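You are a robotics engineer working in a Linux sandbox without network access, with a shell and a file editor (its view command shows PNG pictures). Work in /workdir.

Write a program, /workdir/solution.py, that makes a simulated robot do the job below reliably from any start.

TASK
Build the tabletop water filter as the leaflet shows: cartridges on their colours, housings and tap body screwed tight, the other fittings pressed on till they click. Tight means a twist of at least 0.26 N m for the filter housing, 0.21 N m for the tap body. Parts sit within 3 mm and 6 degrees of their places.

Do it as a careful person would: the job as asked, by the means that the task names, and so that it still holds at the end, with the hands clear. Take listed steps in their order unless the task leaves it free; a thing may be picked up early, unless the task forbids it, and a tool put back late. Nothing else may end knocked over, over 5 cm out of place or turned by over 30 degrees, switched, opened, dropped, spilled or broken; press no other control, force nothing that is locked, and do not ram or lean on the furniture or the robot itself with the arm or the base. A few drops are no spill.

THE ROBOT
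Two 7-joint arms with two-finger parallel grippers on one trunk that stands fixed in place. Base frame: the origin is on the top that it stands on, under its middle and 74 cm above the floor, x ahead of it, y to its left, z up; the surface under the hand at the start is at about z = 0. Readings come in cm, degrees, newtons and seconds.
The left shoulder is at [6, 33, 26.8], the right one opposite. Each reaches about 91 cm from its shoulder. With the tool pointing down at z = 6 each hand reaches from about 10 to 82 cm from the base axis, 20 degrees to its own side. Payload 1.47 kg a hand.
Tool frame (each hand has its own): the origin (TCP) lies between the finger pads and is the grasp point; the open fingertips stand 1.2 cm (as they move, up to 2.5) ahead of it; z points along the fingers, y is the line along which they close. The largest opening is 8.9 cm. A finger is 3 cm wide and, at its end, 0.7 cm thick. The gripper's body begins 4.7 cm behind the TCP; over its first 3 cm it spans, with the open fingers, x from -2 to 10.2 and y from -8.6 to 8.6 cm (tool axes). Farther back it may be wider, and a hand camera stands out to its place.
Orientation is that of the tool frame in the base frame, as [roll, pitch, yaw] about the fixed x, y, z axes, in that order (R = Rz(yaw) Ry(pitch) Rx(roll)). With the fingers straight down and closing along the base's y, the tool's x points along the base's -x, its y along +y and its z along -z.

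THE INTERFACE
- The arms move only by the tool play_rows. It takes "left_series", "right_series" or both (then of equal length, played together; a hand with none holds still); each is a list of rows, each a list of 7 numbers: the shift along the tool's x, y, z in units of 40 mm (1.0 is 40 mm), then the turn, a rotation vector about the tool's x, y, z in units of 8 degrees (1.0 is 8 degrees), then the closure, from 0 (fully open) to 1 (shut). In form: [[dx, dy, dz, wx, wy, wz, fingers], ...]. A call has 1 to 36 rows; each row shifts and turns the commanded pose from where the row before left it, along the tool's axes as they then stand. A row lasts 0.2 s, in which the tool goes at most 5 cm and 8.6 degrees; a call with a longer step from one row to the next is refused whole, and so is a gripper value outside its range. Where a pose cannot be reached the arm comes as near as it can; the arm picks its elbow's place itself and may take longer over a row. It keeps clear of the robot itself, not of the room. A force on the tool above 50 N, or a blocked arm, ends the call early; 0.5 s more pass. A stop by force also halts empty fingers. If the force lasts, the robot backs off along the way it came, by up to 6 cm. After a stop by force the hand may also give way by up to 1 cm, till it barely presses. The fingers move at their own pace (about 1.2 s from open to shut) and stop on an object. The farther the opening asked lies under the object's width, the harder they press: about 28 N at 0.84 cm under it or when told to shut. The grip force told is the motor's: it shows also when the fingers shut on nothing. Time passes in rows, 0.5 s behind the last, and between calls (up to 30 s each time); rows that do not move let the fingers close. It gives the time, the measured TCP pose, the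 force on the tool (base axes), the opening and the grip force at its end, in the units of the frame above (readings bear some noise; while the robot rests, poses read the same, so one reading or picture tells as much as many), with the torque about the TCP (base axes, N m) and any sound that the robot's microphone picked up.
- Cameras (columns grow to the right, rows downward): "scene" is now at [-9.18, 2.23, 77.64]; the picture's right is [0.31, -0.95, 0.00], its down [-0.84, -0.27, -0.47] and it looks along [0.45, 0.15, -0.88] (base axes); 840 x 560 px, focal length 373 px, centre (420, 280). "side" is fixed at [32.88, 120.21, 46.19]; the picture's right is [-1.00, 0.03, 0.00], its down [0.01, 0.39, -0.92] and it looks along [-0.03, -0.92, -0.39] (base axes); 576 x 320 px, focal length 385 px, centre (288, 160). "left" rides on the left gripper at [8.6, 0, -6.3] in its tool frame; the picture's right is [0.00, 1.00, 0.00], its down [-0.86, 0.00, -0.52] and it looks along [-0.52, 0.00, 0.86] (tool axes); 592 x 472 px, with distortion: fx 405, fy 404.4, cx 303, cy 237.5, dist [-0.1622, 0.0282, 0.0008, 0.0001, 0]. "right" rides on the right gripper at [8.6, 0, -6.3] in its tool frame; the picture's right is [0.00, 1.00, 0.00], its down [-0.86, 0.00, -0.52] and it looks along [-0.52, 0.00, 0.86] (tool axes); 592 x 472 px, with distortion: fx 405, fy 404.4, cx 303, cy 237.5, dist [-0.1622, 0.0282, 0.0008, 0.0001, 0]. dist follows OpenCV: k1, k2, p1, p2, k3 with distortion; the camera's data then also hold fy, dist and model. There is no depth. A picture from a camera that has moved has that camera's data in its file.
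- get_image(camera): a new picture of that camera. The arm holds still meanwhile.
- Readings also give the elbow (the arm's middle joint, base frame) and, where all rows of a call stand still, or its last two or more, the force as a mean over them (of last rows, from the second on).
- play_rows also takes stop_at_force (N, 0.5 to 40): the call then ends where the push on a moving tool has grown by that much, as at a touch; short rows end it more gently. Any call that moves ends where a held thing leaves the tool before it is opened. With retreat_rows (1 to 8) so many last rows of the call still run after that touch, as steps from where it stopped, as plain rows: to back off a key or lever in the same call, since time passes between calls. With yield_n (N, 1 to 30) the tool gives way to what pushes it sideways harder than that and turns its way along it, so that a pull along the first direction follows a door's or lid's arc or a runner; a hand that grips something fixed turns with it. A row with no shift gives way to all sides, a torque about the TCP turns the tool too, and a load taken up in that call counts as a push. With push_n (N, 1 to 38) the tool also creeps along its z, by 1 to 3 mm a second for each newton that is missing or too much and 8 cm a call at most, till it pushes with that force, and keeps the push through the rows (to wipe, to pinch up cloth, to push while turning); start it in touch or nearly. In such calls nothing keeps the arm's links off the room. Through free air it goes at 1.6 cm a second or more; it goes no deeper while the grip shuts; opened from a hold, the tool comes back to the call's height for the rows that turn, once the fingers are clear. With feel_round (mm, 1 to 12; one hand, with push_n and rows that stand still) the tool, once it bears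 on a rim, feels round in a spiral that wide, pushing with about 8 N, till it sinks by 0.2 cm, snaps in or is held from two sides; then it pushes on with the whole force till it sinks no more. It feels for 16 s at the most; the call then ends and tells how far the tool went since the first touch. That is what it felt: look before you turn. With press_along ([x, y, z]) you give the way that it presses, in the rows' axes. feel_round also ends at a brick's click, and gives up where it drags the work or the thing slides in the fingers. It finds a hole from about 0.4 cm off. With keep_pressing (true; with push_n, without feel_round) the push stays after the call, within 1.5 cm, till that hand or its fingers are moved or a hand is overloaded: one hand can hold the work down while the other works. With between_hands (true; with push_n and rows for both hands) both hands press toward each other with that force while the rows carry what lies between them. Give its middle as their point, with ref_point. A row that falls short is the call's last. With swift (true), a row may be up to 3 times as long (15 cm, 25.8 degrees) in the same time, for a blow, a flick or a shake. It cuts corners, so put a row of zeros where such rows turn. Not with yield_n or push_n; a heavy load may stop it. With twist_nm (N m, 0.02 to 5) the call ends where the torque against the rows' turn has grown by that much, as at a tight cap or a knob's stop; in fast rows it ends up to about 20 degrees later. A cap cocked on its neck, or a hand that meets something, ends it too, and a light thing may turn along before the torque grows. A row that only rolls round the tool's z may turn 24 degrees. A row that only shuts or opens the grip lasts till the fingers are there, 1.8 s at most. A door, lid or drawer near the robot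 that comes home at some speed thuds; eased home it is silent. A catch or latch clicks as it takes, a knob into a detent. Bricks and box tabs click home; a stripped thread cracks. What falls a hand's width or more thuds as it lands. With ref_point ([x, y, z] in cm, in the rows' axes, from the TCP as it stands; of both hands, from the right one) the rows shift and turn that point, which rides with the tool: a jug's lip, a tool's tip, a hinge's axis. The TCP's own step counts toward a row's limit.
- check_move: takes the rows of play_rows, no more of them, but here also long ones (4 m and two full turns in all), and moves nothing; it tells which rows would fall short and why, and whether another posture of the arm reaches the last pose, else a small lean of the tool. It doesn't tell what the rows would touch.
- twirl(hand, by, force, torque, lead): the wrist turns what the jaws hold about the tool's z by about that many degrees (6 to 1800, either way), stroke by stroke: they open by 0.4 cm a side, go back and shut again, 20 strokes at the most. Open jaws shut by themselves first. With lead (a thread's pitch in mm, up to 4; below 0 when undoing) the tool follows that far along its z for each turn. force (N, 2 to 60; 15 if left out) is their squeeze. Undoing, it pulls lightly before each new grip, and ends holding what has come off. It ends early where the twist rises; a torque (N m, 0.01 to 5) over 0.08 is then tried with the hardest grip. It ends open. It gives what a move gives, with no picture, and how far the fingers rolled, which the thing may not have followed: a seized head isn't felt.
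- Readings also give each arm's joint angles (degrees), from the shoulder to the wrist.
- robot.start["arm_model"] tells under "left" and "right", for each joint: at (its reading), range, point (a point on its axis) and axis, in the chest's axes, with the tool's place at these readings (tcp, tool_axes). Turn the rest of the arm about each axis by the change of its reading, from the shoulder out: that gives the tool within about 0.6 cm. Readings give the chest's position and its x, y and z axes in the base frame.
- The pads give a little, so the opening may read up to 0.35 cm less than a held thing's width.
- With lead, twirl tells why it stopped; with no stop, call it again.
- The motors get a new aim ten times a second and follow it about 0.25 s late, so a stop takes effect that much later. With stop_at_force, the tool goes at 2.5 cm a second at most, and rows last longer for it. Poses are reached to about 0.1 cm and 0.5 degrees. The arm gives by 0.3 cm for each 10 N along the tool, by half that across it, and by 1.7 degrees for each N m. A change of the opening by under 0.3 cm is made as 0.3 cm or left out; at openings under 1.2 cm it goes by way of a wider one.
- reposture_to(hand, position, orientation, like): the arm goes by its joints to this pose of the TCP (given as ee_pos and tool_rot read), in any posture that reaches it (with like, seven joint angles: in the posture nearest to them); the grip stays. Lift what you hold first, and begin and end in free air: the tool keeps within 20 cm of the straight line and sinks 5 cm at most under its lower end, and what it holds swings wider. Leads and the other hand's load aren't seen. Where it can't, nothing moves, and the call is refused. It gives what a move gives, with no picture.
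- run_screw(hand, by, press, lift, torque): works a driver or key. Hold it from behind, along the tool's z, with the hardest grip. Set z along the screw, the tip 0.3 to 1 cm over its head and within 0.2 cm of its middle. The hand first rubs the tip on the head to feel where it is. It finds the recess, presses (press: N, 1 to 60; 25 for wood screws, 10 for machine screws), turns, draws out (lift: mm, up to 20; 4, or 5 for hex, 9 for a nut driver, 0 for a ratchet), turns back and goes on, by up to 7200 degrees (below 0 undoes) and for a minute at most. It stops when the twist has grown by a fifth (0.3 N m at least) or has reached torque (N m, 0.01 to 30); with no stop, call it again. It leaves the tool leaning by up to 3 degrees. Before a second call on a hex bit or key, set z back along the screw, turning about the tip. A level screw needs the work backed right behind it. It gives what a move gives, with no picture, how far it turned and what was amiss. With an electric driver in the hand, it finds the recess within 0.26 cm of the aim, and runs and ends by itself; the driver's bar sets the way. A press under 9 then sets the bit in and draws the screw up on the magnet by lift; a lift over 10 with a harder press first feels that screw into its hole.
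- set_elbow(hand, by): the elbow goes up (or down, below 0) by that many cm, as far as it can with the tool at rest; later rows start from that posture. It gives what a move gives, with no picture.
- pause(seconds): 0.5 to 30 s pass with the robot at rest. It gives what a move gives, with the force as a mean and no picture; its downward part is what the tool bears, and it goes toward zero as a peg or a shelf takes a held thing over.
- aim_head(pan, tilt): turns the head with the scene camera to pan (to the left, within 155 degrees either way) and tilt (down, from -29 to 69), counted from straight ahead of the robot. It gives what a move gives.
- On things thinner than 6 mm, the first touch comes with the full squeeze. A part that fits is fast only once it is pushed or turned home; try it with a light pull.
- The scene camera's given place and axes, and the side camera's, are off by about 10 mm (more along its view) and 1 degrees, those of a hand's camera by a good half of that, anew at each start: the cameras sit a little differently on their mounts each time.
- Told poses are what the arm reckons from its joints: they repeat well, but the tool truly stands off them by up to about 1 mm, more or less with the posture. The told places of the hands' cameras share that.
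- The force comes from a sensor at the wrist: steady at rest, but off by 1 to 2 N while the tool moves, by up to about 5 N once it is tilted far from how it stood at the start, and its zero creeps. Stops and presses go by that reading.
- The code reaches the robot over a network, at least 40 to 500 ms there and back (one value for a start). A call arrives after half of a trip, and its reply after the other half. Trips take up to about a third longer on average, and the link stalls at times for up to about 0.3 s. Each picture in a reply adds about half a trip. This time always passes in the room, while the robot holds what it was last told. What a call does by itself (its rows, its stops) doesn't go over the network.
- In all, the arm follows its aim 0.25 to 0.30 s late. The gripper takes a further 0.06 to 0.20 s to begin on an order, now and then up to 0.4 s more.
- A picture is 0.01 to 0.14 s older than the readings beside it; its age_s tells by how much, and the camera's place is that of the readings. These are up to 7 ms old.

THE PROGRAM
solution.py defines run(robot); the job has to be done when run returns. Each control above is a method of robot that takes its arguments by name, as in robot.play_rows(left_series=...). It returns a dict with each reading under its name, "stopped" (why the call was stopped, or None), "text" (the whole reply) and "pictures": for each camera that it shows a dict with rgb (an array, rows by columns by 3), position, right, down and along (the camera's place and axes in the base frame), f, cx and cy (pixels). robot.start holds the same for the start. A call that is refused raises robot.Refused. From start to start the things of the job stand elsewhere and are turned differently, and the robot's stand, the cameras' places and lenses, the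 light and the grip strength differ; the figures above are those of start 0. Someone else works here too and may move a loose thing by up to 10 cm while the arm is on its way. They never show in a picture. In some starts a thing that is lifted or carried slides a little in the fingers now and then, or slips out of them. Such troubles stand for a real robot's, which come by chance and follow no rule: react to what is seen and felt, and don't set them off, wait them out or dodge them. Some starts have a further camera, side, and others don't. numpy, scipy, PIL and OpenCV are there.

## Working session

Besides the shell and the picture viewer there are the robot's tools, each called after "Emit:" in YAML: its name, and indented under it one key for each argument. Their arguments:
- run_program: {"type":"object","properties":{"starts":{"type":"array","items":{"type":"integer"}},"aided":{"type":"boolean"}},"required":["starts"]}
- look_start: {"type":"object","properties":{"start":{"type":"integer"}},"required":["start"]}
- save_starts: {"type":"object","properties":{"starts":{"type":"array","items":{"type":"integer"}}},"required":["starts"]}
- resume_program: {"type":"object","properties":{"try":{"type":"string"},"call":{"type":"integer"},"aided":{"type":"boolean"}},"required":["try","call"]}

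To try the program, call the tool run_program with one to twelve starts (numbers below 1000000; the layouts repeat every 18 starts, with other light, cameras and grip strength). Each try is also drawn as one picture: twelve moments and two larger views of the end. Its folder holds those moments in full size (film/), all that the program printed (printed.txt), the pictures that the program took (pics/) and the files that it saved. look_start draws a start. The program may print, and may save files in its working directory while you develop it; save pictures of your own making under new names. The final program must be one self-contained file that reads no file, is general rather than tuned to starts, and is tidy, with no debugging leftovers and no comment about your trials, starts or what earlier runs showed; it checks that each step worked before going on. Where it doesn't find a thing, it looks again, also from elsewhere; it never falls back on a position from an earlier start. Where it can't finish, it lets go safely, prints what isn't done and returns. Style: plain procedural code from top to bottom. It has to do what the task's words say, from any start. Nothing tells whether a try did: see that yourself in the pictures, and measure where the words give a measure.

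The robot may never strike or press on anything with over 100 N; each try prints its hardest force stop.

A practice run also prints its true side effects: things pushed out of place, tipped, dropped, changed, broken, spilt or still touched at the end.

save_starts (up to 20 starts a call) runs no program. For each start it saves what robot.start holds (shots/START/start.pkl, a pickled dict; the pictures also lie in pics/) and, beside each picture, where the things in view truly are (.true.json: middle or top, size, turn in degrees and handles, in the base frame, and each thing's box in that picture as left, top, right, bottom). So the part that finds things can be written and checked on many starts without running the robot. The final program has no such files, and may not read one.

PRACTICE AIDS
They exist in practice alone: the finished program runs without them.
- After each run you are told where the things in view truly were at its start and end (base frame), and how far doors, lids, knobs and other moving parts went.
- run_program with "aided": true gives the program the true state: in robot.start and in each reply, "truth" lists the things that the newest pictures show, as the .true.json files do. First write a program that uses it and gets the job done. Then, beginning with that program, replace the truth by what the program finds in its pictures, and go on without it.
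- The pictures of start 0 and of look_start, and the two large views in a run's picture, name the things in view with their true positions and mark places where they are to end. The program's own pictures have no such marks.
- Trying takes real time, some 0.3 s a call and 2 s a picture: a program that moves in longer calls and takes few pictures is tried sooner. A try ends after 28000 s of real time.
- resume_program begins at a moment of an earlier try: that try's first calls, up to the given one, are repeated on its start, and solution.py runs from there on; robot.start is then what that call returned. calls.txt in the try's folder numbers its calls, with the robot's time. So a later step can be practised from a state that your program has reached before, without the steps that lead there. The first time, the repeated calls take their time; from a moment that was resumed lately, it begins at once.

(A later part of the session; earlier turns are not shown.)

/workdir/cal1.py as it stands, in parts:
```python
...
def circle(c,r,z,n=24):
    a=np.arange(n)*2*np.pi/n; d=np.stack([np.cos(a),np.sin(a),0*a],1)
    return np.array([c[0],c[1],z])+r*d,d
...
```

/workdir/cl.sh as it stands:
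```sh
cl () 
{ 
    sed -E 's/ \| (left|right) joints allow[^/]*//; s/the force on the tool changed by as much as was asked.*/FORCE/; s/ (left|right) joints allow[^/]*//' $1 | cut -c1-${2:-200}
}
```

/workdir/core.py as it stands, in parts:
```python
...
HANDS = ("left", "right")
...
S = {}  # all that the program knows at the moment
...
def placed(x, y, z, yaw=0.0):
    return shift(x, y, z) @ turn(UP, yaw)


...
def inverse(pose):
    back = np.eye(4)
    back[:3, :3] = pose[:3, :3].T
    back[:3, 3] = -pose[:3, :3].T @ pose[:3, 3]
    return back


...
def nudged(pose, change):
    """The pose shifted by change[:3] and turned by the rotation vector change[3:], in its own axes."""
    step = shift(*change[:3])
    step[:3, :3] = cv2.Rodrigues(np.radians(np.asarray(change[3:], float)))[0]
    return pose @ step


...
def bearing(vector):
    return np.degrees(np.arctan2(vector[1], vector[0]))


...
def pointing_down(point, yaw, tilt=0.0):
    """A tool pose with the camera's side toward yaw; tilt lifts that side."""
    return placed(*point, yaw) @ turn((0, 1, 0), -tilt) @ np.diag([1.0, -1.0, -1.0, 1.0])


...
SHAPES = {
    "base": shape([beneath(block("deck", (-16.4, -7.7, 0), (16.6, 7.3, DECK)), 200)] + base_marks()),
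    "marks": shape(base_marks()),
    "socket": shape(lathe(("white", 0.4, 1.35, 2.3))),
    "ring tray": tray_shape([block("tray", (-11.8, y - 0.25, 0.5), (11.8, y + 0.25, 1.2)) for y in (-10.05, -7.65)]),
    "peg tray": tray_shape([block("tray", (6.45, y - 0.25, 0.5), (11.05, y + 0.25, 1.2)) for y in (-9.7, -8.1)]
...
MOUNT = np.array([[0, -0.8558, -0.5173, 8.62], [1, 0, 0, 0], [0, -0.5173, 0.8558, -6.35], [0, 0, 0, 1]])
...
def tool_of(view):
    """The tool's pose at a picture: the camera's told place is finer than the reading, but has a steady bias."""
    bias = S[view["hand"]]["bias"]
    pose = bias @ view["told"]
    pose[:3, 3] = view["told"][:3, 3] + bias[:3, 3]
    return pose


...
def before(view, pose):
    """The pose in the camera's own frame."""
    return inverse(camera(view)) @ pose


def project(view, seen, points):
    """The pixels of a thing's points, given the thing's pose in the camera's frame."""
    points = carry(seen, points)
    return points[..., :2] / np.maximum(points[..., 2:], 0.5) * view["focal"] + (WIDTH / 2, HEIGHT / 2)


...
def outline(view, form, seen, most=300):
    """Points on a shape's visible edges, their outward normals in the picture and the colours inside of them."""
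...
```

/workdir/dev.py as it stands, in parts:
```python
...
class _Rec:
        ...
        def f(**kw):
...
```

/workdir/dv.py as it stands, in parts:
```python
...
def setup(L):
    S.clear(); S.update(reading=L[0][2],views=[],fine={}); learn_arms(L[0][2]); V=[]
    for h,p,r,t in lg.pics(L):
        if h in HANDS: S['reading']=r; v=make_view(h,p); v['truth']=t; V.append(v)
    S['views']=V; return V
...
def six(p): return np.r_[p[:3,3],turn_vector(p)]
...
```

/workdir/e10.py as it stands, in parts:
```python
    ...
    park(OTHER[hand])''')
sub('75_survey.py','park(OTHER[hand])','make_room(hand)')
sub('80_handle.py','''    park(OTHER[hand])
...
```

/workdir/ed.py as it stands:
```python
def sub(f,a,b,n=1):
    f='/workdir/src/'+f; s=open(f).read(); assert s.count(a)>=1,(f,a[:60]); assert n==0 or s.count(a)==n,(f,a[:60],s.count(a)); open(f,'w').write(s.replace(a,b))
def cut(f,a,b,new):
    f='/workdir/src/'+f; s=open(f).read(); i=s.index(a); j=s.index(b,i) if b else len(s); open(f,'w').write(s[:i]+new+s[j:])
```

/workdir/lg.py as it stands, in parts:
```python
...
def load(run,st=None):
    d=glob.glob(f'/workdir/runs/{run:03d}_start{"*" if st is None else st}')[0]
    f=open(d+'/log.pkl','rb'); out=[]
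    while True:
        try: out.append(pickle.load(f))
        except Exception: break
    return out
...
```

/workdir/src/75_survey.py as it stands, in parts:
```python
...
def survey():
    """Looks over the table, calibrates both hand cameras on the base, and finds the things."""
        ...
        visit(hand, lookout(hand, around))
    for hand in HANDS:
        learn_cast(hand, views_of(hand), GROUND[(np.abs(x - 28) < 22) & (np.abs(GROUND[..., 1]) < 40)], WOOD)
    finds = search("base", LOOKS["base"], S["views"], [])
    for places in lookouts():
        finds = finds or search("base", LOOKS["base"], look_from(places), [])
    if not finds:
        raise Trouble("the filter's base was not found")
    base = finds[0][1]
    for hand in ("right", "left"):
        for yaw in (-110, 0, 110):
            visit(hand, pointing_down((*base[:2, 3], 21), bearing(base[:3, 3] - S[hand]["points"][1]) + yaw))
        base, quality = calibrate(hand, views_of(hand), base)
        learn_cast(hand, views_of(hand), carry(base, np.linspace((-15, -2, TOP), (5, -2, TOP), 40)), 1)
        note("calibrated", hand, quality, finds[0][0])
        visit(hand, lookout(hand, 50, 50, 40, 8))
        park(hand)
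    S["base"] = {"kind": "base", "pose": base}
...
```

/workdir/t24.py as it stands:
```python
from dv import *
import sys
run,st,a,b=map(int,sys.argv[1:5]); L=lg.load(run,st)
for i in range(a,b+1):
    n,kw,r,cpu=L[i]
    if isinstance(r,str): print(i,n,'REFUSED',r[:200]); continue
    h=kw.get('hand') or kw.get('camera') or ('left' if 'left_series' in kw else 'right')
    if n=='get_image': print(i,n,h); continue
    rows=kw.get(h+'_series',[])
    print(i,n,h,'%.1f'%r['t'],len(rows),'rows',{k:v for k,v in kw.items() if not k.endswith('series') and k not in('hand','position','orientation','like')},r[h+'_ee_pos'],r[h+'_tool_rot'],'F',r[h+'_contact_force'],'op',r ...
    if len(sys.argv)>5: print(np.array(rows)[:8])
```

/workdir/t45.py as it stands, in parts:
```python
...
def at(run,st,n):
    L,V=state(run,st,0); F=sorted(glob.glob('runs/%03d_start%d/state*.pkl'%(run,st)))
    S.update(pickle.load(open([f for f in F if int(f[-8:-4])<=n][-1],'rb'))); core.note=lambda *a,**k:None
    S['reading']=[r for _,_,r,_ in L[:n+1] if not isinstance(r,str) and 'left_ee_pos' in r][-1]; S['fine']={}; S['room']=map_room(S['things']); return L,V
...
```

View /workdir/v/a.jpg

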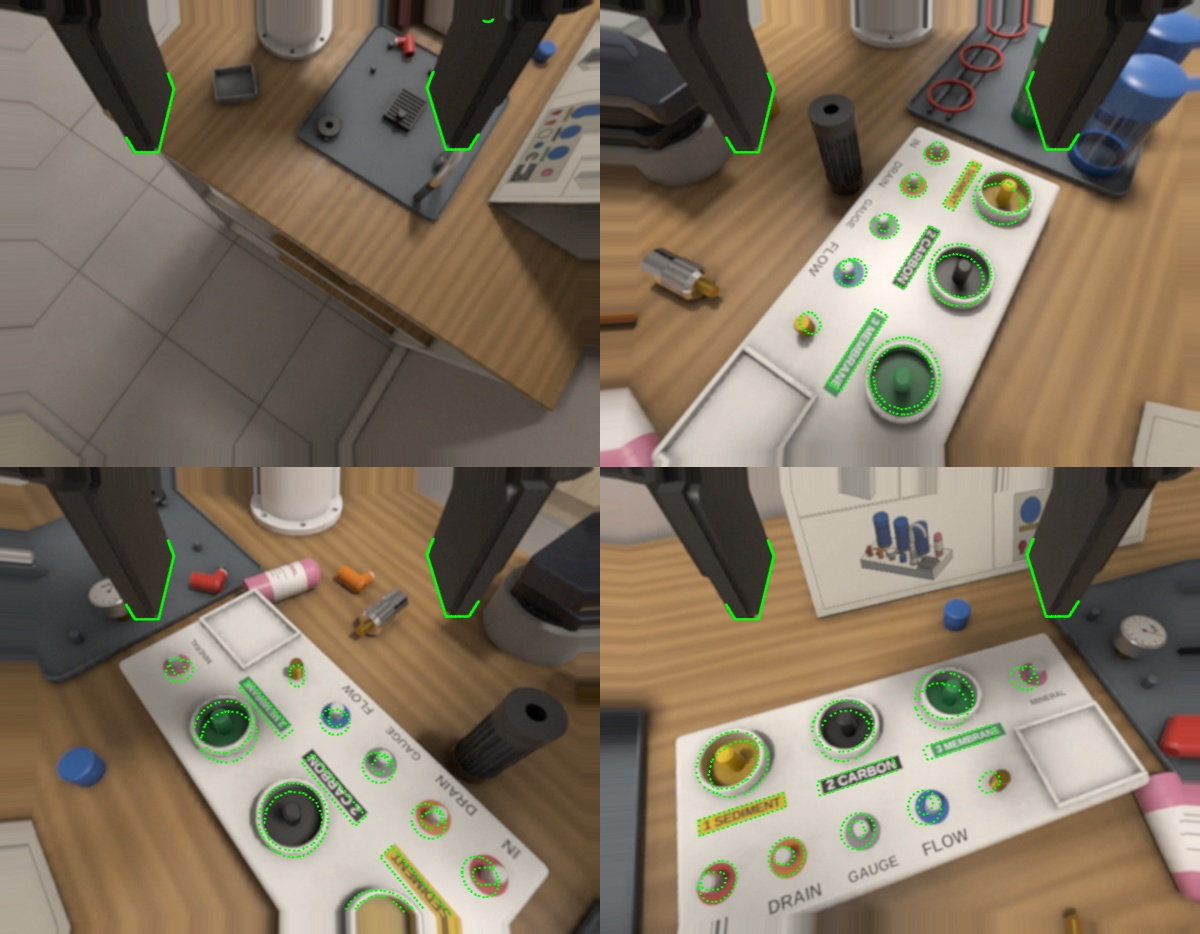

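```bash
cd /workdir; python3 - <<'E'
from ed import *
sub('75_survey.py','''    base = finds[0][1]
''','''    base = placed(*finds[0][1][:2, 3], 0, bearing(finds[0][1][:3, 0]))
''')
E
python3 build.py >/dev/null; cat > t63.py <<'E'
# survey calibration with a perturbed nominal mount
from dv import *
import sys
M0=MOUNT.copy(); core.note=lambda *a,**k:None
RS=[(16,33),(16,35),(16,29),(16,67),(15,37),(15,49),(14,31),(14,41),(14,42),(14,44)]+[(int(f.split('/')[1][:3]),int(f.split('start')[1].split('/')[0])) for f in sorted(glob.glob('runs/01[0-3]*/log.pkl'))]
part,sig,reps=int(sys.argv[1]),float(sys.argv[2]),int(sys.argv[3]); c0=core.calibrate
class Done(Exception): pass
def lr(*a): raise Done
core.learn_room=lr
for run,st in RS[part::2]:
    try: L=lg.load(run,st)
    except Exception as e: continue
    if not any(x[0]=='get_image' for x in L[:6]): continue
    o=''
    for rep in range(reps):
        rng=np.random.default_rng(st*10+rep); core.MOUNT=M0; V=setup(L)[:16]; S['views']=[]; it=iter(V); S.update(things=[],fine={})
        core.MOUNT=nudged(M0,rng.normal(0,sig,6)); 
        for h in HANDS: S[h]['mount']=core.MOUNT
        def visit(hand,pose):
            v=next(it); assert v['hand']==hand; S['views'].append(v); return [v]
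        core.visit=visit; core.park=lambda h:None; Q=[]
        def cal(hand,views,base):
            r=c0(hand,views,base); Q.append(r[1]); return r
        core.calibrate=cal
        try: survey()
        except Done: pass
        except Exception as e: o+=' | %r'%e; continue
        e=[six(inverse(core.MOUNT)@S[h]['mount']) for h in HANDS[::-1]]
        o+=' | '+' '.join('%.2f'%q for q in Q)+' (%.1f %.1f)'%(np.abs(e).max(),S['base']['pose'][2,3])
    print(run,st,o,flush=True)
E
(timeout 560 python3 t63.py 0 0.5 4 > w/a0.txt 2>&1 & timeout 560 python3 t63.py 1 0.5 4 > w/a1.txt 2>&1; wait); cat w/a0.txt w/a1.txt
```

```text
16 33  | 0.64 0.72 (1.8 0.0) | 0.64 0.73 (1.4 0.0) | 0.63 0.73 (1.3 0.0) | 0.64 0.74 (1.3 0.0)
16 29  | 0.66 0.71 (1.0 0.0) | 0.65 0.71 (1.7 0.0) | 0.65 0.71 (1.4 0.0) | 0.66 0.71 (1.2 0.0)
15 37  | 0.71 0.71 (1.8 -0.0) | 0.70 0.71 (1.4 -0.0) | 0.70 0.71 (0.9 -0.0) | 0.70 0.71 (1.5 -0.0)
14 31  | 0.67 0.67 (1.5 -0.0) | 0.67 0.65 (0.9 -0.0) | 0.66 0.66 (1.4 -0.0) | 0.66 0.67 (2.0 -0.0)
14 42  | 0.71 0.76 (1.6 -0.0) | 0.74 0.77 (1.3 -0.0) | 0.14 0.76 (1.7 -0.0) | 0.73 0.76 (1.4 -0.0)
10 19  | 0.76 0.78 (0.9 -0.0) | 0.75 0.78 (0.8 0.0) | 0.75 0.78 (1.3 -0.0) | 0.75 0.78 (1.0 -0.0)
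10 21  | 0.70 0.76 (0.7 0.0) | 0.71 0.76 (1.5 0.0) | 0.70 0.76 (0.7 0.0) | 0.69 0.76 (1.5 0.0)
11 23  | 0.74 0.69 (0.6 -0.0) | 0.76 0.71 (1.4 -0.0) | 0.75 0.70 (1.0 -0.0) | 0.74 0.69 (1.0 -0.0)
11 25  | 0.73 0.73 (1.5 -0.0) | 0.74 0.72 (1.4 -0.0) | 0.73 0.72 (0.7 -0.0) | 0.73 0.71 (0.7 -0.0)
16 35  | 0.77 0.74 (1.0 -0.0) | 0.76 0.73 (1.2 -0.0) | 0.74 0.73 (1.3 -0.0) | 0.15 0.72 (2.5 -0.0)
16 67  | 0.73 0.60 (1.6 -0.0) | 0.73 0.61 (0.7 -0.0) | 0.72 0.60 (1.7 -0.0) | 0.73 0.60 (0.9 -0.0)
15 49  | 0.75 0.71 (0.7 -0.0) | 0.75 0.72 (1.1 -0.0) | 0.75 0.71 (1.2 -0.0) | 0.75 0.71 (1.3 -0.0)
14 41  | 0.74 0.74 (1.2 -0.0) | 0.73 0.74 (1.0 -0.0) | 0.74 0.75 (1.3 -0.0) | 0.74 0.73 (1.3 -0.0)
14 44  | 0.62 0.72 (1.3 -0.0) | 0.62 0.72 (1.1 -0.0) | 0.64 0.74 (1.1 -0.0) | 0.65 0.73 (1.2 -0.0)
10 20  | 0.69 0.72 (0.6 -0.0) | 0.70 0.72 (1.0 -0.0) | 0.69 0.72 (0.9 -0.0) | 0.68 0.72 (1.2 -0.0)
10 22  | 0.66 0.70 (1.1 -0.0) | 0.67 0.69 (1.0 -0.0) | 0.69 0.71 (1.4 -0.0) | 0.67 0.70 (0.9 -0.0)
11 24  | 0.71 0.69 (1.0 0.0) | 0.71 0.71 (0.8 0.0) | 0.68 0.68 (1.3 0.0) | 0.70 0.71 (0.7 0.0)
11 26  | 0.61 0.73 (1.2 -0.0) | 0.22 0.75 (1.3 -0.0) | 0.35 0.73 (2.1 -0.0) | 0.19 0.75 (1.6 -0.0)
```

```bash
cd /workdir; . ./cl.sh; cl runs/016_start67/notes.txt 190 | grep -E '^[0-9]' | tail -42
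```

```text
499 1169 base base 0.81 106 [-0.02 -0.01 -0.02 0 0 -0.02]
499 1169 after red elbow 0.66 [0.02 0.04 -0.07 0.54 0.15 -0.53] true [-0.30 -0.49 -0.10 0 -32.0]
499 1169 PLAN gauge right True 15.0 15.1 4.00 0.80 [38.2 2.75 0.01]
509 1195 see gauge 0.60 [-0.09 0.05 0.03 -0.10 0.06 0.66]
510 1199 down gauge 0.11 [-0.02 -0.04 -0.12 -0.12 -0.09 0.14] None
511 1201 grip gauge 4.00 28.0
515 1208 held gauge 0.68 [0.06 0 -0.04 -0.04 -0.16 -0.34] | 0.70 [-0.09 -0.01 0.15 -0.10 0.59 -0.22]
515 1208 base base 0.77 63 [-0.05 -0.05 0.03 0 0 0.09]
516 1212 touch gauge 0.16 [-0.03 -0.02] [-0.40 -0.10 0.80 -0.01 -0.01 -0.01] 
517 1214 push 11 [-0.50 0.50 6.60] [0 -0.05 -0.01] 
518 1215 push 17 [0.10 0.50 12.0] [-0.01 -0.05 -0.02] 
519 1216 push 17 [-0.50 -1.30 15.3] [-0.01 -0.04 -0.03] 
520 1217 push 22 [-0.70 -0.50 19.2] [-0.01 -0.05 -0.04] 
521 1219 push 22 [-1.10 -1.50 20.8] [-0.01 -0.04 -0.05] 
522 1220 push 26 [-0.70 -0.20 23.2] [-0.02 -0.05 -0.14] snap
526 1224 base base 0.83 65 [0.03 0.02 -0.01 0 0 0]
526 1224 after gauge 0.65 [0.02 -0.02 -0.55 2.48 -3.12 -0.14] true [-0.03 -0.07 -0.10 0 -10.0]
526 1224 PLAN spout right True 0 0.16 1.20 0.80 [43.3 -20.5 0.50]
530 1232 see spout 0.50 [0.29 -0.13 0 -0.08 -0.01 0.33]
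531 1237 down spout 0.02 [-0.11 -0.01 -0.02 0.02 0.01 -0.24] None
532 1239 grip spout 1.24 27.6
536 1246 held spout 0.60 [0.05 -0.05 0 0.15 0.21 -1.08] | 0.72 [0.09 -0.04 0.57 0.11 -0.09 -2.53]
536 1246 base base 0.86 72 [0 -0.03 -0.01 0 0 -0.03]
538 1248 held spout 0.68 [-0.02 0 0.01 0.02 0.05 -0.44] | 0.71 [-0.14 0.01 0.61 0.36 -0.99 -1.18]
538 1248 base base 0.85 73 [0.02 -0.02 -0.01 0 0 -0.03]
539 1251 touch spout 0.74 [0.03 0.06] [0.10 -0.50 0.80 0.06 0.02 -0.01] 
540 1253 push 11 [-0.70 -1.10 6.80] [-0.01 -0.03 0] 
541 1254 push 17 [0.50 -0.70 13.6] [-0.01 -0.09 0.02] 
542 1255 push 17 [0 -1.00 16.2] [-0.01 -0.10 0.02] 
543 1256 push 22 [-0.50 -1.10 20.2] [0 -0.11 0.01] 
544 1258 push 22 [-0.30 -0.70 20.8] [-0.02 -0.13 0.02] 
545 1259 push 26 [0.10 -0.30 24.2] [-0.06 -0.16 0.03] 
546 1260 push 26 [-0.20 -0.60 25.3] [-0.06 -0.17 0.03] 
550 1264 base base 0.86 73 [-0.04 0.01 0 0 0 0]
550 1264 after spout 0.28 [-0.09 0 -0.13 1.14 -1.05 5.23] true None
550 1264 TROUBLE the spout does not sit right
551 1266 PLAN spout left True 1.48 0.16 1.20 0.80 [34.2 17.7 9.21]
558 1280 see spout 0.25 [0.12 -0.11 -0.04 -0.95 1.16 0.71]
558 1280 LOST the spout is not where it was
562 1288 finds spout [[0 [43.1 -23.7 5.98] 1.00] [0.56 [48.1 1.24 1.07] -0.06]]
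583 1357 finds spout [[0.14 [43.2 -24.2 5.98] 1.00] [0.58 [48.1 1.35 1.34] -0.13]]
583 1357 ERROR spout Trouble('no hand finds a way to move the spout')  
```

```bash
cd /workdir; ls runs/016_start67/o | tail -8; python3 - <<'E'
import cv2,numpy as np,glob
F=sorted(glob.glob('runs/016_start67/o/*.jpg'))[-5:]
im=[cv2.imread(f) for f in F]; im.append(np.zeros_like(im[0]))
cv2.imwrite('v/a.jpg',cv2.resize(np.vstack([np.hstack(im[:3]),np.hstack(im[3:])]),None,fx=.85,fy=.85))
E
python3 t24.py 16 67 530 552
```

```text
0509_see.jpg
0515_held.jpg
0526_after.jpg
0530_see.jpg
0536_held.jpg
0538_held.jpg
0550_after.jpg
0558_see.jpg
530 get_image right
531 play_rows right 1237.0 16 rows {'stop_at_force': 6} [43.16, -21.58, 9.01] [-179.9, 0.0, 90.0] F [0.0, -0.3, -0.6] op 2.75 0.1  
532 play_rows right 1238.8 1 rows {} [43.16, -21.58, 9.03] [-179.9, 0.0, 90.0] F [0.2, -0.3, -0.4] op 1.24 27.6  
533 play_rows right 1240.4 4 rows {} [43.05, -21.59, 21.5] [-179.9, 0.0, 90.0] F [0.1, 0.2, -1.3] op 1.24 27.7  
534 reposture_to right 1243.2 0 rows {} [34.97, 17.18, 21.86] [-179.9, 0.1, 149.1] F [0.3, -0.2, -1.3] op 1.24 27.6  
535 play_rows right 1245.5 2 rows {} [34.83, 17.48, 21.41] [-179.8, 0.1, 149.1] F [0.3, 0.0, -0.9] op 1.24 27.7  
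536 get_image right
537 play_rows right 1247.6 3 rows {} [35.06, 17.21, 22.02] [-179.9, 0.0, 146.8] F [0.2, -0.1, -1.1] op 1.24 27.7  
538 get_image right
539 play_rows right 1251.4 15 rows {'stop_at_force': 3.5} [34.94, 17.23, 19.19] [179.9, -0.4, 146.1] F [0.3, -0.6, -0.3] op 1.24 28.2  stopped in row 12 (right hand): the force on the tool changed by as mu
540 play_rows right 1252.7 2 rows {} [34.93, 17.2, 19.19] [179.7, -0.4, 146.1] F [-0.5, -1.2, 5.7] op 1.24 28.4  
541 play_rows right 1254.0 2 rows {} [34.93, 17.14, 19.21] [179.2, -0.5, 146.1] F [0.7, -0.8, 12.5] op 1.24 27.5  
542 play_rows right 1255.2 2 rows {} [34.93, 17.13, 19.21] [179.1, -0.5, 146.1] F [0.2, -1.1, 15.1] op 1.24 28.0  
543 play_rows right 1256.5 2 rows {} [34.94, 17.12, 19.2] [179.0, -0.6, 146.1] F [-0.3, -1.2, 19.1] op 1.24 27.5  
544 play_rows right 1257.8 2 rows {} [34.92, 17.1, 19.21] [178.8, -0.6, 146.1] F [-0.1, -0.8, 19.7] op 1.24 28.2  
545 play_rows right 1259.0 2 rows {} [34.88, 17.07, 19.22] [178.5, -0.7, 146.1] F [0.3, -0.4, 23.1] op 1.24 28.3  
546 play_rows right 1260.4 2 rows {} [34.88, 17.06, 19.22] [178.4, -0.7, 146.1] F [0.0, -0.7, 24.2] op 1.24 28.3  
547 play_rows right 1261.4 1 rows {} [34.91, 17.09, 19.21] [179.9, -0.3, 146.1] F [0.3, -0.6, -0.5] op 1.24 27.6  
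548 play_rows right 1263.2 1 rows {} [34.91, 17.12, 19.21] [179.9, -0.4, 146.1] F [0.1, 0.0, -0.7] op 1.84 0.0  
549 play_rows right 1264.5 2 rows {} [34.91, 17.06, 26.13] [179.9, -0.4, 146.1] F [0.9, -0.3, -0.9] op 1.84 0.2  
550 get_image right
551 play_rows right 1266.2 1 rows {} [34.9, 17.06, 26.19] [179.9, -0.4, 146.1] F [0.3, -0.1, -0.5] op 1.84 0.0  
552 reposture_to right 1268.9 0 rows {} [59.32, -31.5, 32.89] [179.9, -0.1, 59.3] F [0.4, -0.1, -0.3] op 1.84 0.0  
```

View /workdir/v/a.jpg

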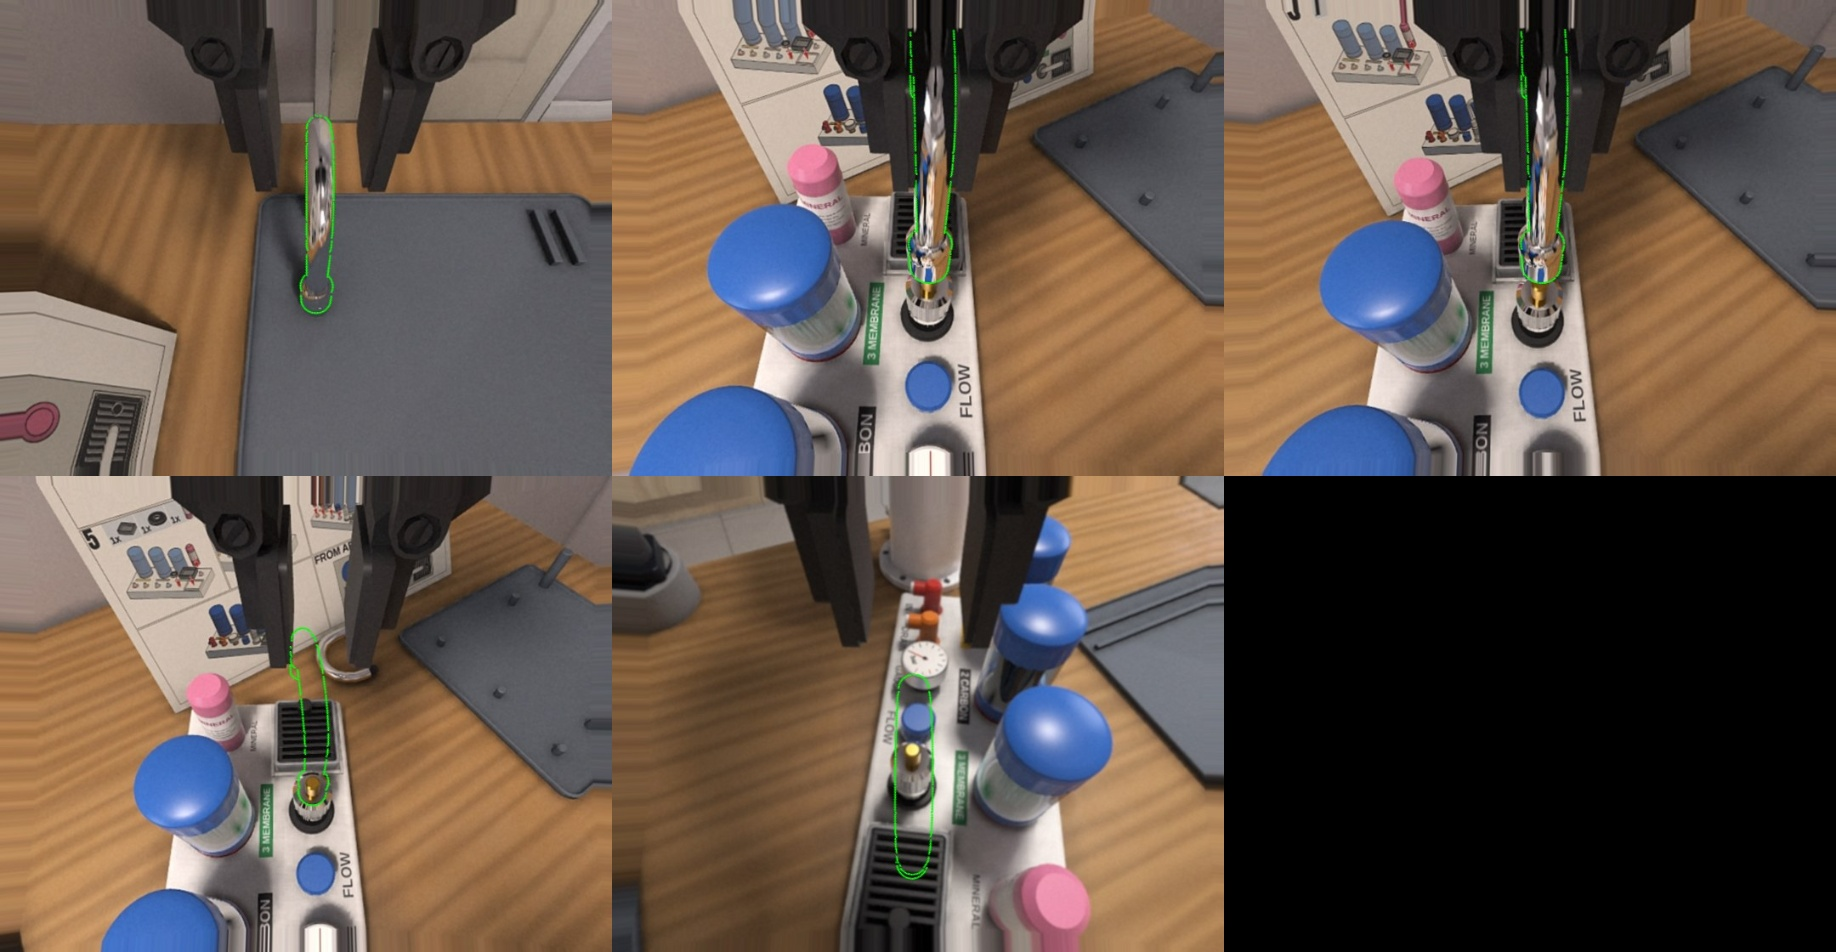

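```bash
cd /workdir; cat > t64.py <<'E'
from t45 import *
ims=[]
for run,st in ((16,67),(16,35),(16,29),(15,37)):
    N=[l.split() for l in open('runs/%03d_start%d/notes.txt'%(run,st)) if ' spout ' in l and l[0].isdigit()]
    print(st,*[' '.join(x)[:120] for x in N if x[2] in('see','held','touch','felt','after')],sep='\n  ')
    n=int([x for x in N if x[2]=='held'][0][0]); L,V=at(run,st,n); v=[v for v in V if v['n']==n][0]
    T=tool_of(v); held=inverse(pointing_down((0.7,0,8.49),180)) 
    P=T@held; q=project(v,before(v,P),np.array([[0,0,1.5]]))[0].astype(int)
    for P2 in (None,P):
        im=v['image'][q[1]-70:q[1]+70,q[0]-50:q[0]+50,::-1]; im=cv2.resize(im,None,fx=4,fy=4,interpolation=cv2.INTER_CUBIC)
        if P2 is not None:
            for p in project(v,before(v,P2),outline(v,SHAPES['spout'],before(v,P2),600)[0]): cv2.circle(im,tuple(np.round(((p-q+(50,70)+.5)*4-.5)*8).astype(int)),8,(0,255,0),-1,cv2.LINE_AA,3)
        ims.append(cv2.rotate(im,cv2.ROTATE_180))
cv2.imwrite('v/a.jpg',np.vstack([np.hstack(ims[0::2]),np.hstack(ims[1::2])]))
E
python3 t64.py
```

```text
67
  530 1232 see spout 0.50 [0.29 -0.13 0 -0.08 -0.01 0.33]
  536 1246 held spout 0.60 [0.05 -0.05 0 0.15 0.21 -1.08] | 0.72 [0.09 -0.04 0.57 0.11 -0.09 -2.53]
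  538 1248 held spout 0.68 [-0.02 0 0.01 0.02 0.05 -0.44] | 0.71 [-0.14 0.01 0.61 0.36 -0.99 -1.18]
  539 1251 touch spout 0.74 [0.03 0.06] [0.10 -0.50 0.80 0.06 0.02 -0.01]
  550 1264 after spout 0.28 [-0.09 0 -0.13 1.14 -1.05 5.23] true None
  558 1280 see spout 0.25 [0.12 -0.11 -0.04 -0.95 1.16 0.71]
35
  718 1444 see spout 0.50 [0.50 -0.01 -0.56 -0.20 0.02 -0.68]
  724 1457 held spout 0.45 [-0.11 0.04 -0.01 -0.10 -0.29 0.67] | 0.66 [0.05 -0.05 -0.18 -0.14 6.31 -1.27]
  726 1459 held spout 0.63 [-0.01 -0.01 0.01 0.06 -0.01 -0.28] | 0.68 [-0.05 -0.02 0.49 0.42 -1.49 0.66]
  727 1462 touch spout 1.01 [-0.14 -0.03] [-0.10 -0.40 0.20 -0.05 0.04 0]
  730 1466 felt spout 0.95 [-0.19 -0.03]
  733 1470 felt spout 1.00 [-0.09 -0.01]
  735 1474 touch spout 0.16 [-0.16 0] [0.10 -0.60 1.10 0.05 0.03 -0.01]
  743 1482 after spout 0.71 [-0.06 -0.08 -0.05 -0.62 0.72 -1.78] true None
29
  559 1198 see spout 0.44 [0.47 0.01 0.02 0.20 0.06 -1.73]
  565 1210 held spout 0.60 [0.17 -0.03 -0.01 0.01 0.25 -0.47] | 0.68 [0.48 -0.03 -0.30 -0.12 -1.24 -0.59]
  566 1213 touch spout 1.08 [-0.04 0] [-0.30 -0.80 0.20 0 0.04 -0.01]
  569 1217 felt spout 0.04 [-0.14 0.04]
  578 1227 after spout 0.66 [-0.06 -0.08 0.05 -0.48 0.09 -0.36] true None
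37
  147 310 see spout 0.59 [-0.10 -0.06 0 0.12 -0.05 1.06]
  152 324 held spout 0.58 [0.05 0 -0.02 -0.18 0.06 1.19] | 0.65 [0.15 0 0.35 0.04 9.54 1.03]
  153 327 touch spout 1.25 [0.05 0.04] [-0.20 -0.60 -0.10 -0.01 0.06 -0.01]
  156 332 felt spout 0.21 [-0.02 0.07]
  164 339 after spout 0.57 [-0.02 -0.02 0.04 0.13 -0.03 0.68] true None
```

View /workdir/v/a.jpg

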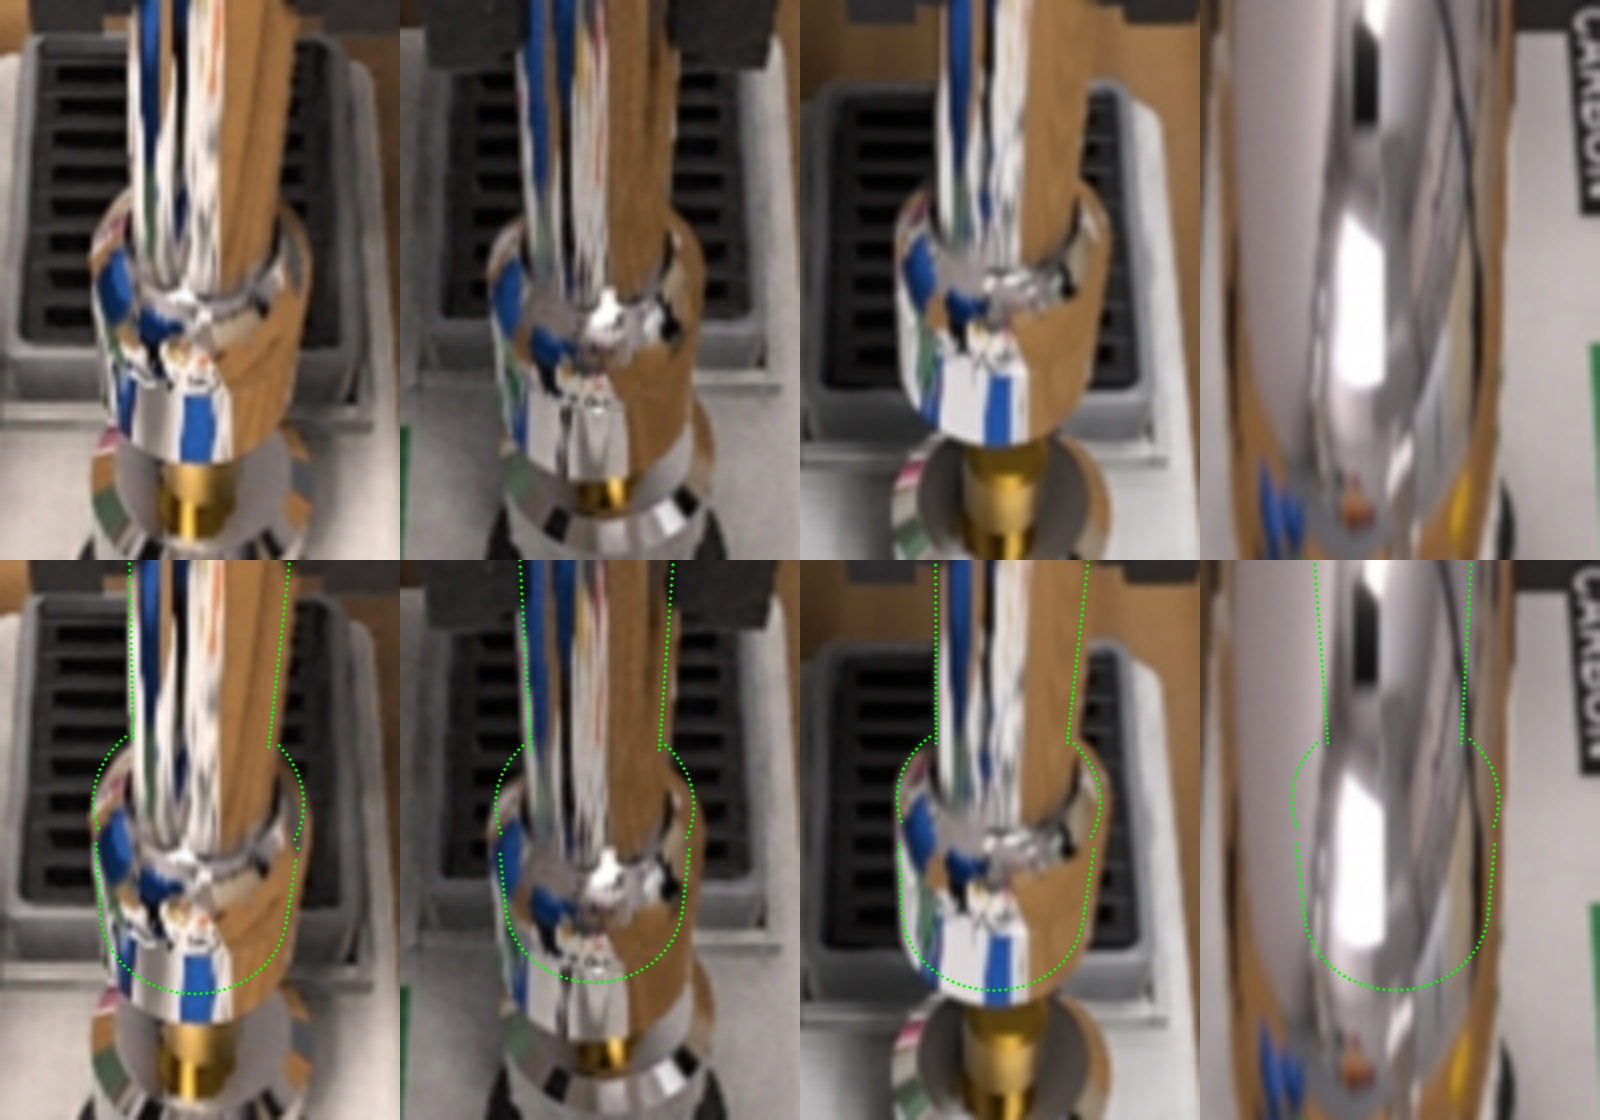

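```bash
cd /workdir; python3 - <<'E'
import glob,re
import numpy as np
for f in sorted(glob.glob('runs/01[0-6]*/notes.txt')):
    Ls=[l for l in open(f) if l[0].isdigit()]
    for i,l in enumerate(Ls):
        m=re.match(r'(\d+) \d+ held (.*) (\d\.\d\d|0) \[(.*)\] \| (\d\.\d\d|0) \[(.*)\]',l)
        if m and float(m[5])>1.15*float(m[3])+.02:
            nx=[x for x in Ls[i+1:i+6] if ' touch ' in x or ' set ' in x][:1]
            print(f[5:16],m[1],m[2][:9],m[3],m[5],'[%s]'%m[6],'->',' '.join(nx[0].split('[')[0].split()[2:]) if nx else '')
E
```

```text
010_start19 165 housing 0.27 0.40 [0.19 -0.01 -0.73 -0.33 -1.68 0.44] -> set housing 0.07
010_start19 209 housing 0.25 0.32 [-0.24 -0.01 -0.08 -0.23 5.14 0.38] -> 
010_start20 67 ring 0.25 0.78 [0.46 0.26 -0.03 6.17 6.40 -0.18] -> touch ring -0.04
010_start20 162 housing 0.24 0.32 [-0.03 0.04 -0.45 0.43 -1.16 0.91] -> set housing -0.25
010_start20 204 housing 0.25 0.32 [-0.03 0.07 -0.40 0.44 -1.15 0.39] -> set housing -0.26
010_start21 61 ring 0.50 0.66 [-0.02 -0.14 -0.18 0.61 -3.52 -2.58] -> touch ring 0.02
010_start21 80 ring 0.44 0.76 [-0.29 -0.24 -0.06 -5.32 -10.2 -4.63] -> touch ring 0
010_start21 255 drip well 0.20 0.42 [0.20 -0.01 0.69 0.65 -0.82 0.03] -> touch drip well 0.50
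010_start21 334 tap body 0.40 0.54 [-0.04 -0.02 0.13 0.01 3.78 0.53] -> set tap body -0.06
011_start23 293 drip well 0.33 0.44 [-0.18 -0.01 0.20 0.29 -2.35 0.01] -> set drip well 0.01
011_start23 308 drip well 0.23 0.29 [-0.11 -0.05 0.06 0.04 -3.40 -0.03] -> touch drip well 0.30
011_start23 436 drip grid 0.14 0.41 [-0.22 -0.01 0.47 0.14 -17.1 0.63] -> set drip grid 0.32
011_start23 606 flow knob 0.34 0.59 [-0.01 0.01 -0.08 -0.16 -20.9 -0.09] -> set flow knob 0.05
011_start23 619 flow knob 0.09 0.21 [-0.60 -0.01 0.06 0.04 -6.35 0.14] -> set flow knob -0.09
011_start23 621 flow knob 0.21 0.48 [0.09 0 -0.57 -0.04 25.5 0.06] -> set flow knob -0.09
011_start23 634 flow knob 0.29 0.50 [-0.10 0 -0.31 0.16 17.1 -0.59] -> set flow knob -0.08
011_start23 647 flow knob 0.30 0.50 [-0.32 0 -0.27 0.13 15.7 -0.26] -> set flow knob -0.10
011_start23 660 flow knob 0.28 0.38 [-0.56 0.02 -0.08 -0.19 9.88 -0.27] -> set flow knob -0.08
011_start23 662 flow knob 0.56 0.73 [0.27 -0.01 -0.41 -0.15 8.05 0.76] -> set flow knob -0.08
011_start23 675 flow knob 0.01 0.46 [-0.51 -0.01 -0.20 -0.03 13.4 0.30] -> set flow knob -0.09
011_start23 688 flow knob 0.01 0.35 [-0.66 -0.01 0.07 0.09 -3.79 0.28] -> set flow knob -0.10
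011_start23 690 flow knob 0.32 0.49 [0.24 0.01 -0.68 0.13 18.6 -0.45] -> set flow knob -0.10
011_start23 703 flow knob 0.28 0.49 [-0.33 0 -0.27 0.01 15.8 0.09] -> set flow knob -0.09
011_start23 719 flow knob 0.28 0.50 [-0.13 0 -0.30 -0.52 18.6 1.52] -> set flow knob -0.08
011_start23 740 flow knob 0.50 0.61 [-0.03 0 -0.32 -0.04 11.5 0.12] -> set flow knob 0.02
011_start23 983 gauge 0.13 0.23 [0.06 0 0.40 0.07 15.1 -0.16] -> set gauge -0.44
011_start23 996 gauge 0.08 0.25 [0.27 0.01 -0.23 0.47 13.4 -1.18] -> set gauge -0.38
011_start23 1009 gauge 0.11 0.18 [0.21 0.03 -0.33 0.26 18.6 -0.82] -> set gauge -0.45
011_start23 1034 gauge 0.11 0.24 [0.28 0 -0.29 -0.17 13.6 0.40] -> set gauge -0.36
011_start23 1047 gauge 0.09 0.17 [-0.15 -0.01 0.27 -0.27 14.6 0.83] -> set gauge -0.40
011_start23 1061 gauge 0.10 0.24 [0.23 0 -0.29 0.29 13.4 -0.64] -> set gauge -0.38
011_start23 1074 gauge 0.08 0.27 [-0.17 -0.02 0.18 -0.01 14.5 -0.11] -> set gauge -0.13
011_start23 1076 gauge 0.28 0.35 [-0.58 0.02 0.15 -0.24 -11.4 -0.43] -> set gauge -0.13
011_start23 1078 gauge 0.33 0.42 [0.60 0.01 -0.73 -0.29 -4.66 -0.08] -> set gauge -0.13
011_start23 1090 gauge 0.11 0.18 [0.01 0 -0.20 0.41 14.9 -1.12] -> set gauge -0.37
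011_start23 1092 gauge 0.13 0.20 [-0.08 -0.04 -0.02 -0.60 -4.14 2.01] -> set gauge -0.37
011_start23 1103 gauge 0.11 0.15 [-0.08 0.03 -0.07 0.03 3.35 -0.32] -> set gauge -0.43
011_start23 1120 spout 0.44 0.60 [0.12 -0.03 1.52 -0.55 -3.07 -4.54] -> touch spout -0.32
011_start24 79 ring 0.43 0.52 [-0.20 0.08 -0.08 -2.81 -8.31 -2.02] -> set ring -0.20
011_start24 493 flow knob 0.40 0.56 [-0.07 0 0.14 0.03 -4.19 0.25] -> touch flow knob 1.06
011_start24 554 gauge 0.26 0.49 [-0.18 0 0.08 0.46 4.68 -0.63] -> touch gauge 0.09
011_start25 344 tap body 0.45 0.54 [-0.17 -0.03 0.32 0.11 1.37 0.09] -> set tap body -0.37
011_start25 435 flow knob 0.46 0.57 [-0.08 0 0.12 0.11 -3.44 0.83] -> touch flow knob 1.02
014_start31 49 ring 0.54 0.74 [-0.15 0.19 -0.20 4.38 -10.0 3.75] -> touch ring 0.03
014_start41 290 mineral c 0.32 0.41 [0.02 -0.01 0.36 0.03 4.27 0.10] -> set mineral cartridge -0.01
014_start41 417 tap body 0.28 0.45 [-0.07 0.03 0.01 -0.40 23.6 0.74] -> set tap body 0.96
014_start41 419 tap body 0.43 0.62 [-0.33 -0.02 0.14 0.27 16.6 -0.68] -> set tap body 0.96
014_start42 56 ring 0.08 0.45 [-0.26 0.04 -0.19 4.16 -3.27 -0.04] -> set ring -0.13
014_start42 273 drip well 0.30 0.41 [-0.17 0.01 0.08 0.23 -4.08 -0.14] -> touch drip well 0.34
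014_start42 351 drip grid 0.19 0.29 [-1.29 0.14 0.24 0.19 -4.51 -0.61] -> set drip grid 0.92
014_start42 356 drip grid 0.21 0.31 [-1.82 0.16 0.82 -0.09 -16.5 -0.30] -> set drip grid -0.06
014_start44 260 drip well 0.30 0.37 [-0.20 0.01 0.27 -0.11 -1.55 0] -> touch drip well 0.40
016_start29 425 flow knob 0.34 0.54 [-0.34 0.01 0.36 -0.11 -4.21 -0.82] -> touch flow knob 0.95
016_start29 544 gauge 0.47 0.76 [0.42 -0.03 -0.43 -0.17 -0.68 -0.73] -> touch gauge -0.17
016_start33 57 ring 0.11 0.73 [-0.26 -0.16 -0.22 1.93 1.58 -1.53] -> touch ring 0.02
016_start33 151 green car 0.27 0.65 [-0.02 -0.01 1.90 0.13 -0.46 0.45] -> touch green cartridge 0.09
016_start33 527 drip grid 0.39 0.47 [-0.32 -0.07 0.04 -0.03 3.61 0.48] -> touch drip grid -0.37
016_start35 64 ring 0.12 0.68 [-0.78 -0.50 0.53 -0.65 -15.5 -1.76] -> touch ring 0.01
016_start35 85 ring 0.10 0.71 [-0.40 0.20 -0.29 -2.39 2.22 2.69] -> touch ring -0.03
016_start35 281 housing 0.53 0.65 [0.15 0.02 0.25 -0.02 13.9 0.84] -> set housing 0.76
016_start35 411 mineral c 0.35 0.60 [0.19 0 0.69 -0.03 16.0 0.41] -> set mineral cartridge 0.37
016_start35 586 flow knob 0.40 0.67 [-0.48 -0.01 0.81 0.06 -6.82 0.43] -> touch flow knob 0.59
016_start35 724 spout 0.45 0.66 [0.05 -0.05 -0.18 -0.14 6.31 -1.27] -> touch spout 1.01
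016_start67 388 flow knob 0.40 0.65 [-0.45 -0.03 0.61 0.12 -9.42 1.04] -> touch flow knob 0.70
016_start67 536 spout 0.60 0.72 [0.09 -0.04 0.57 0.11 -0.09 -2.53] -> touch spout 0.74
```

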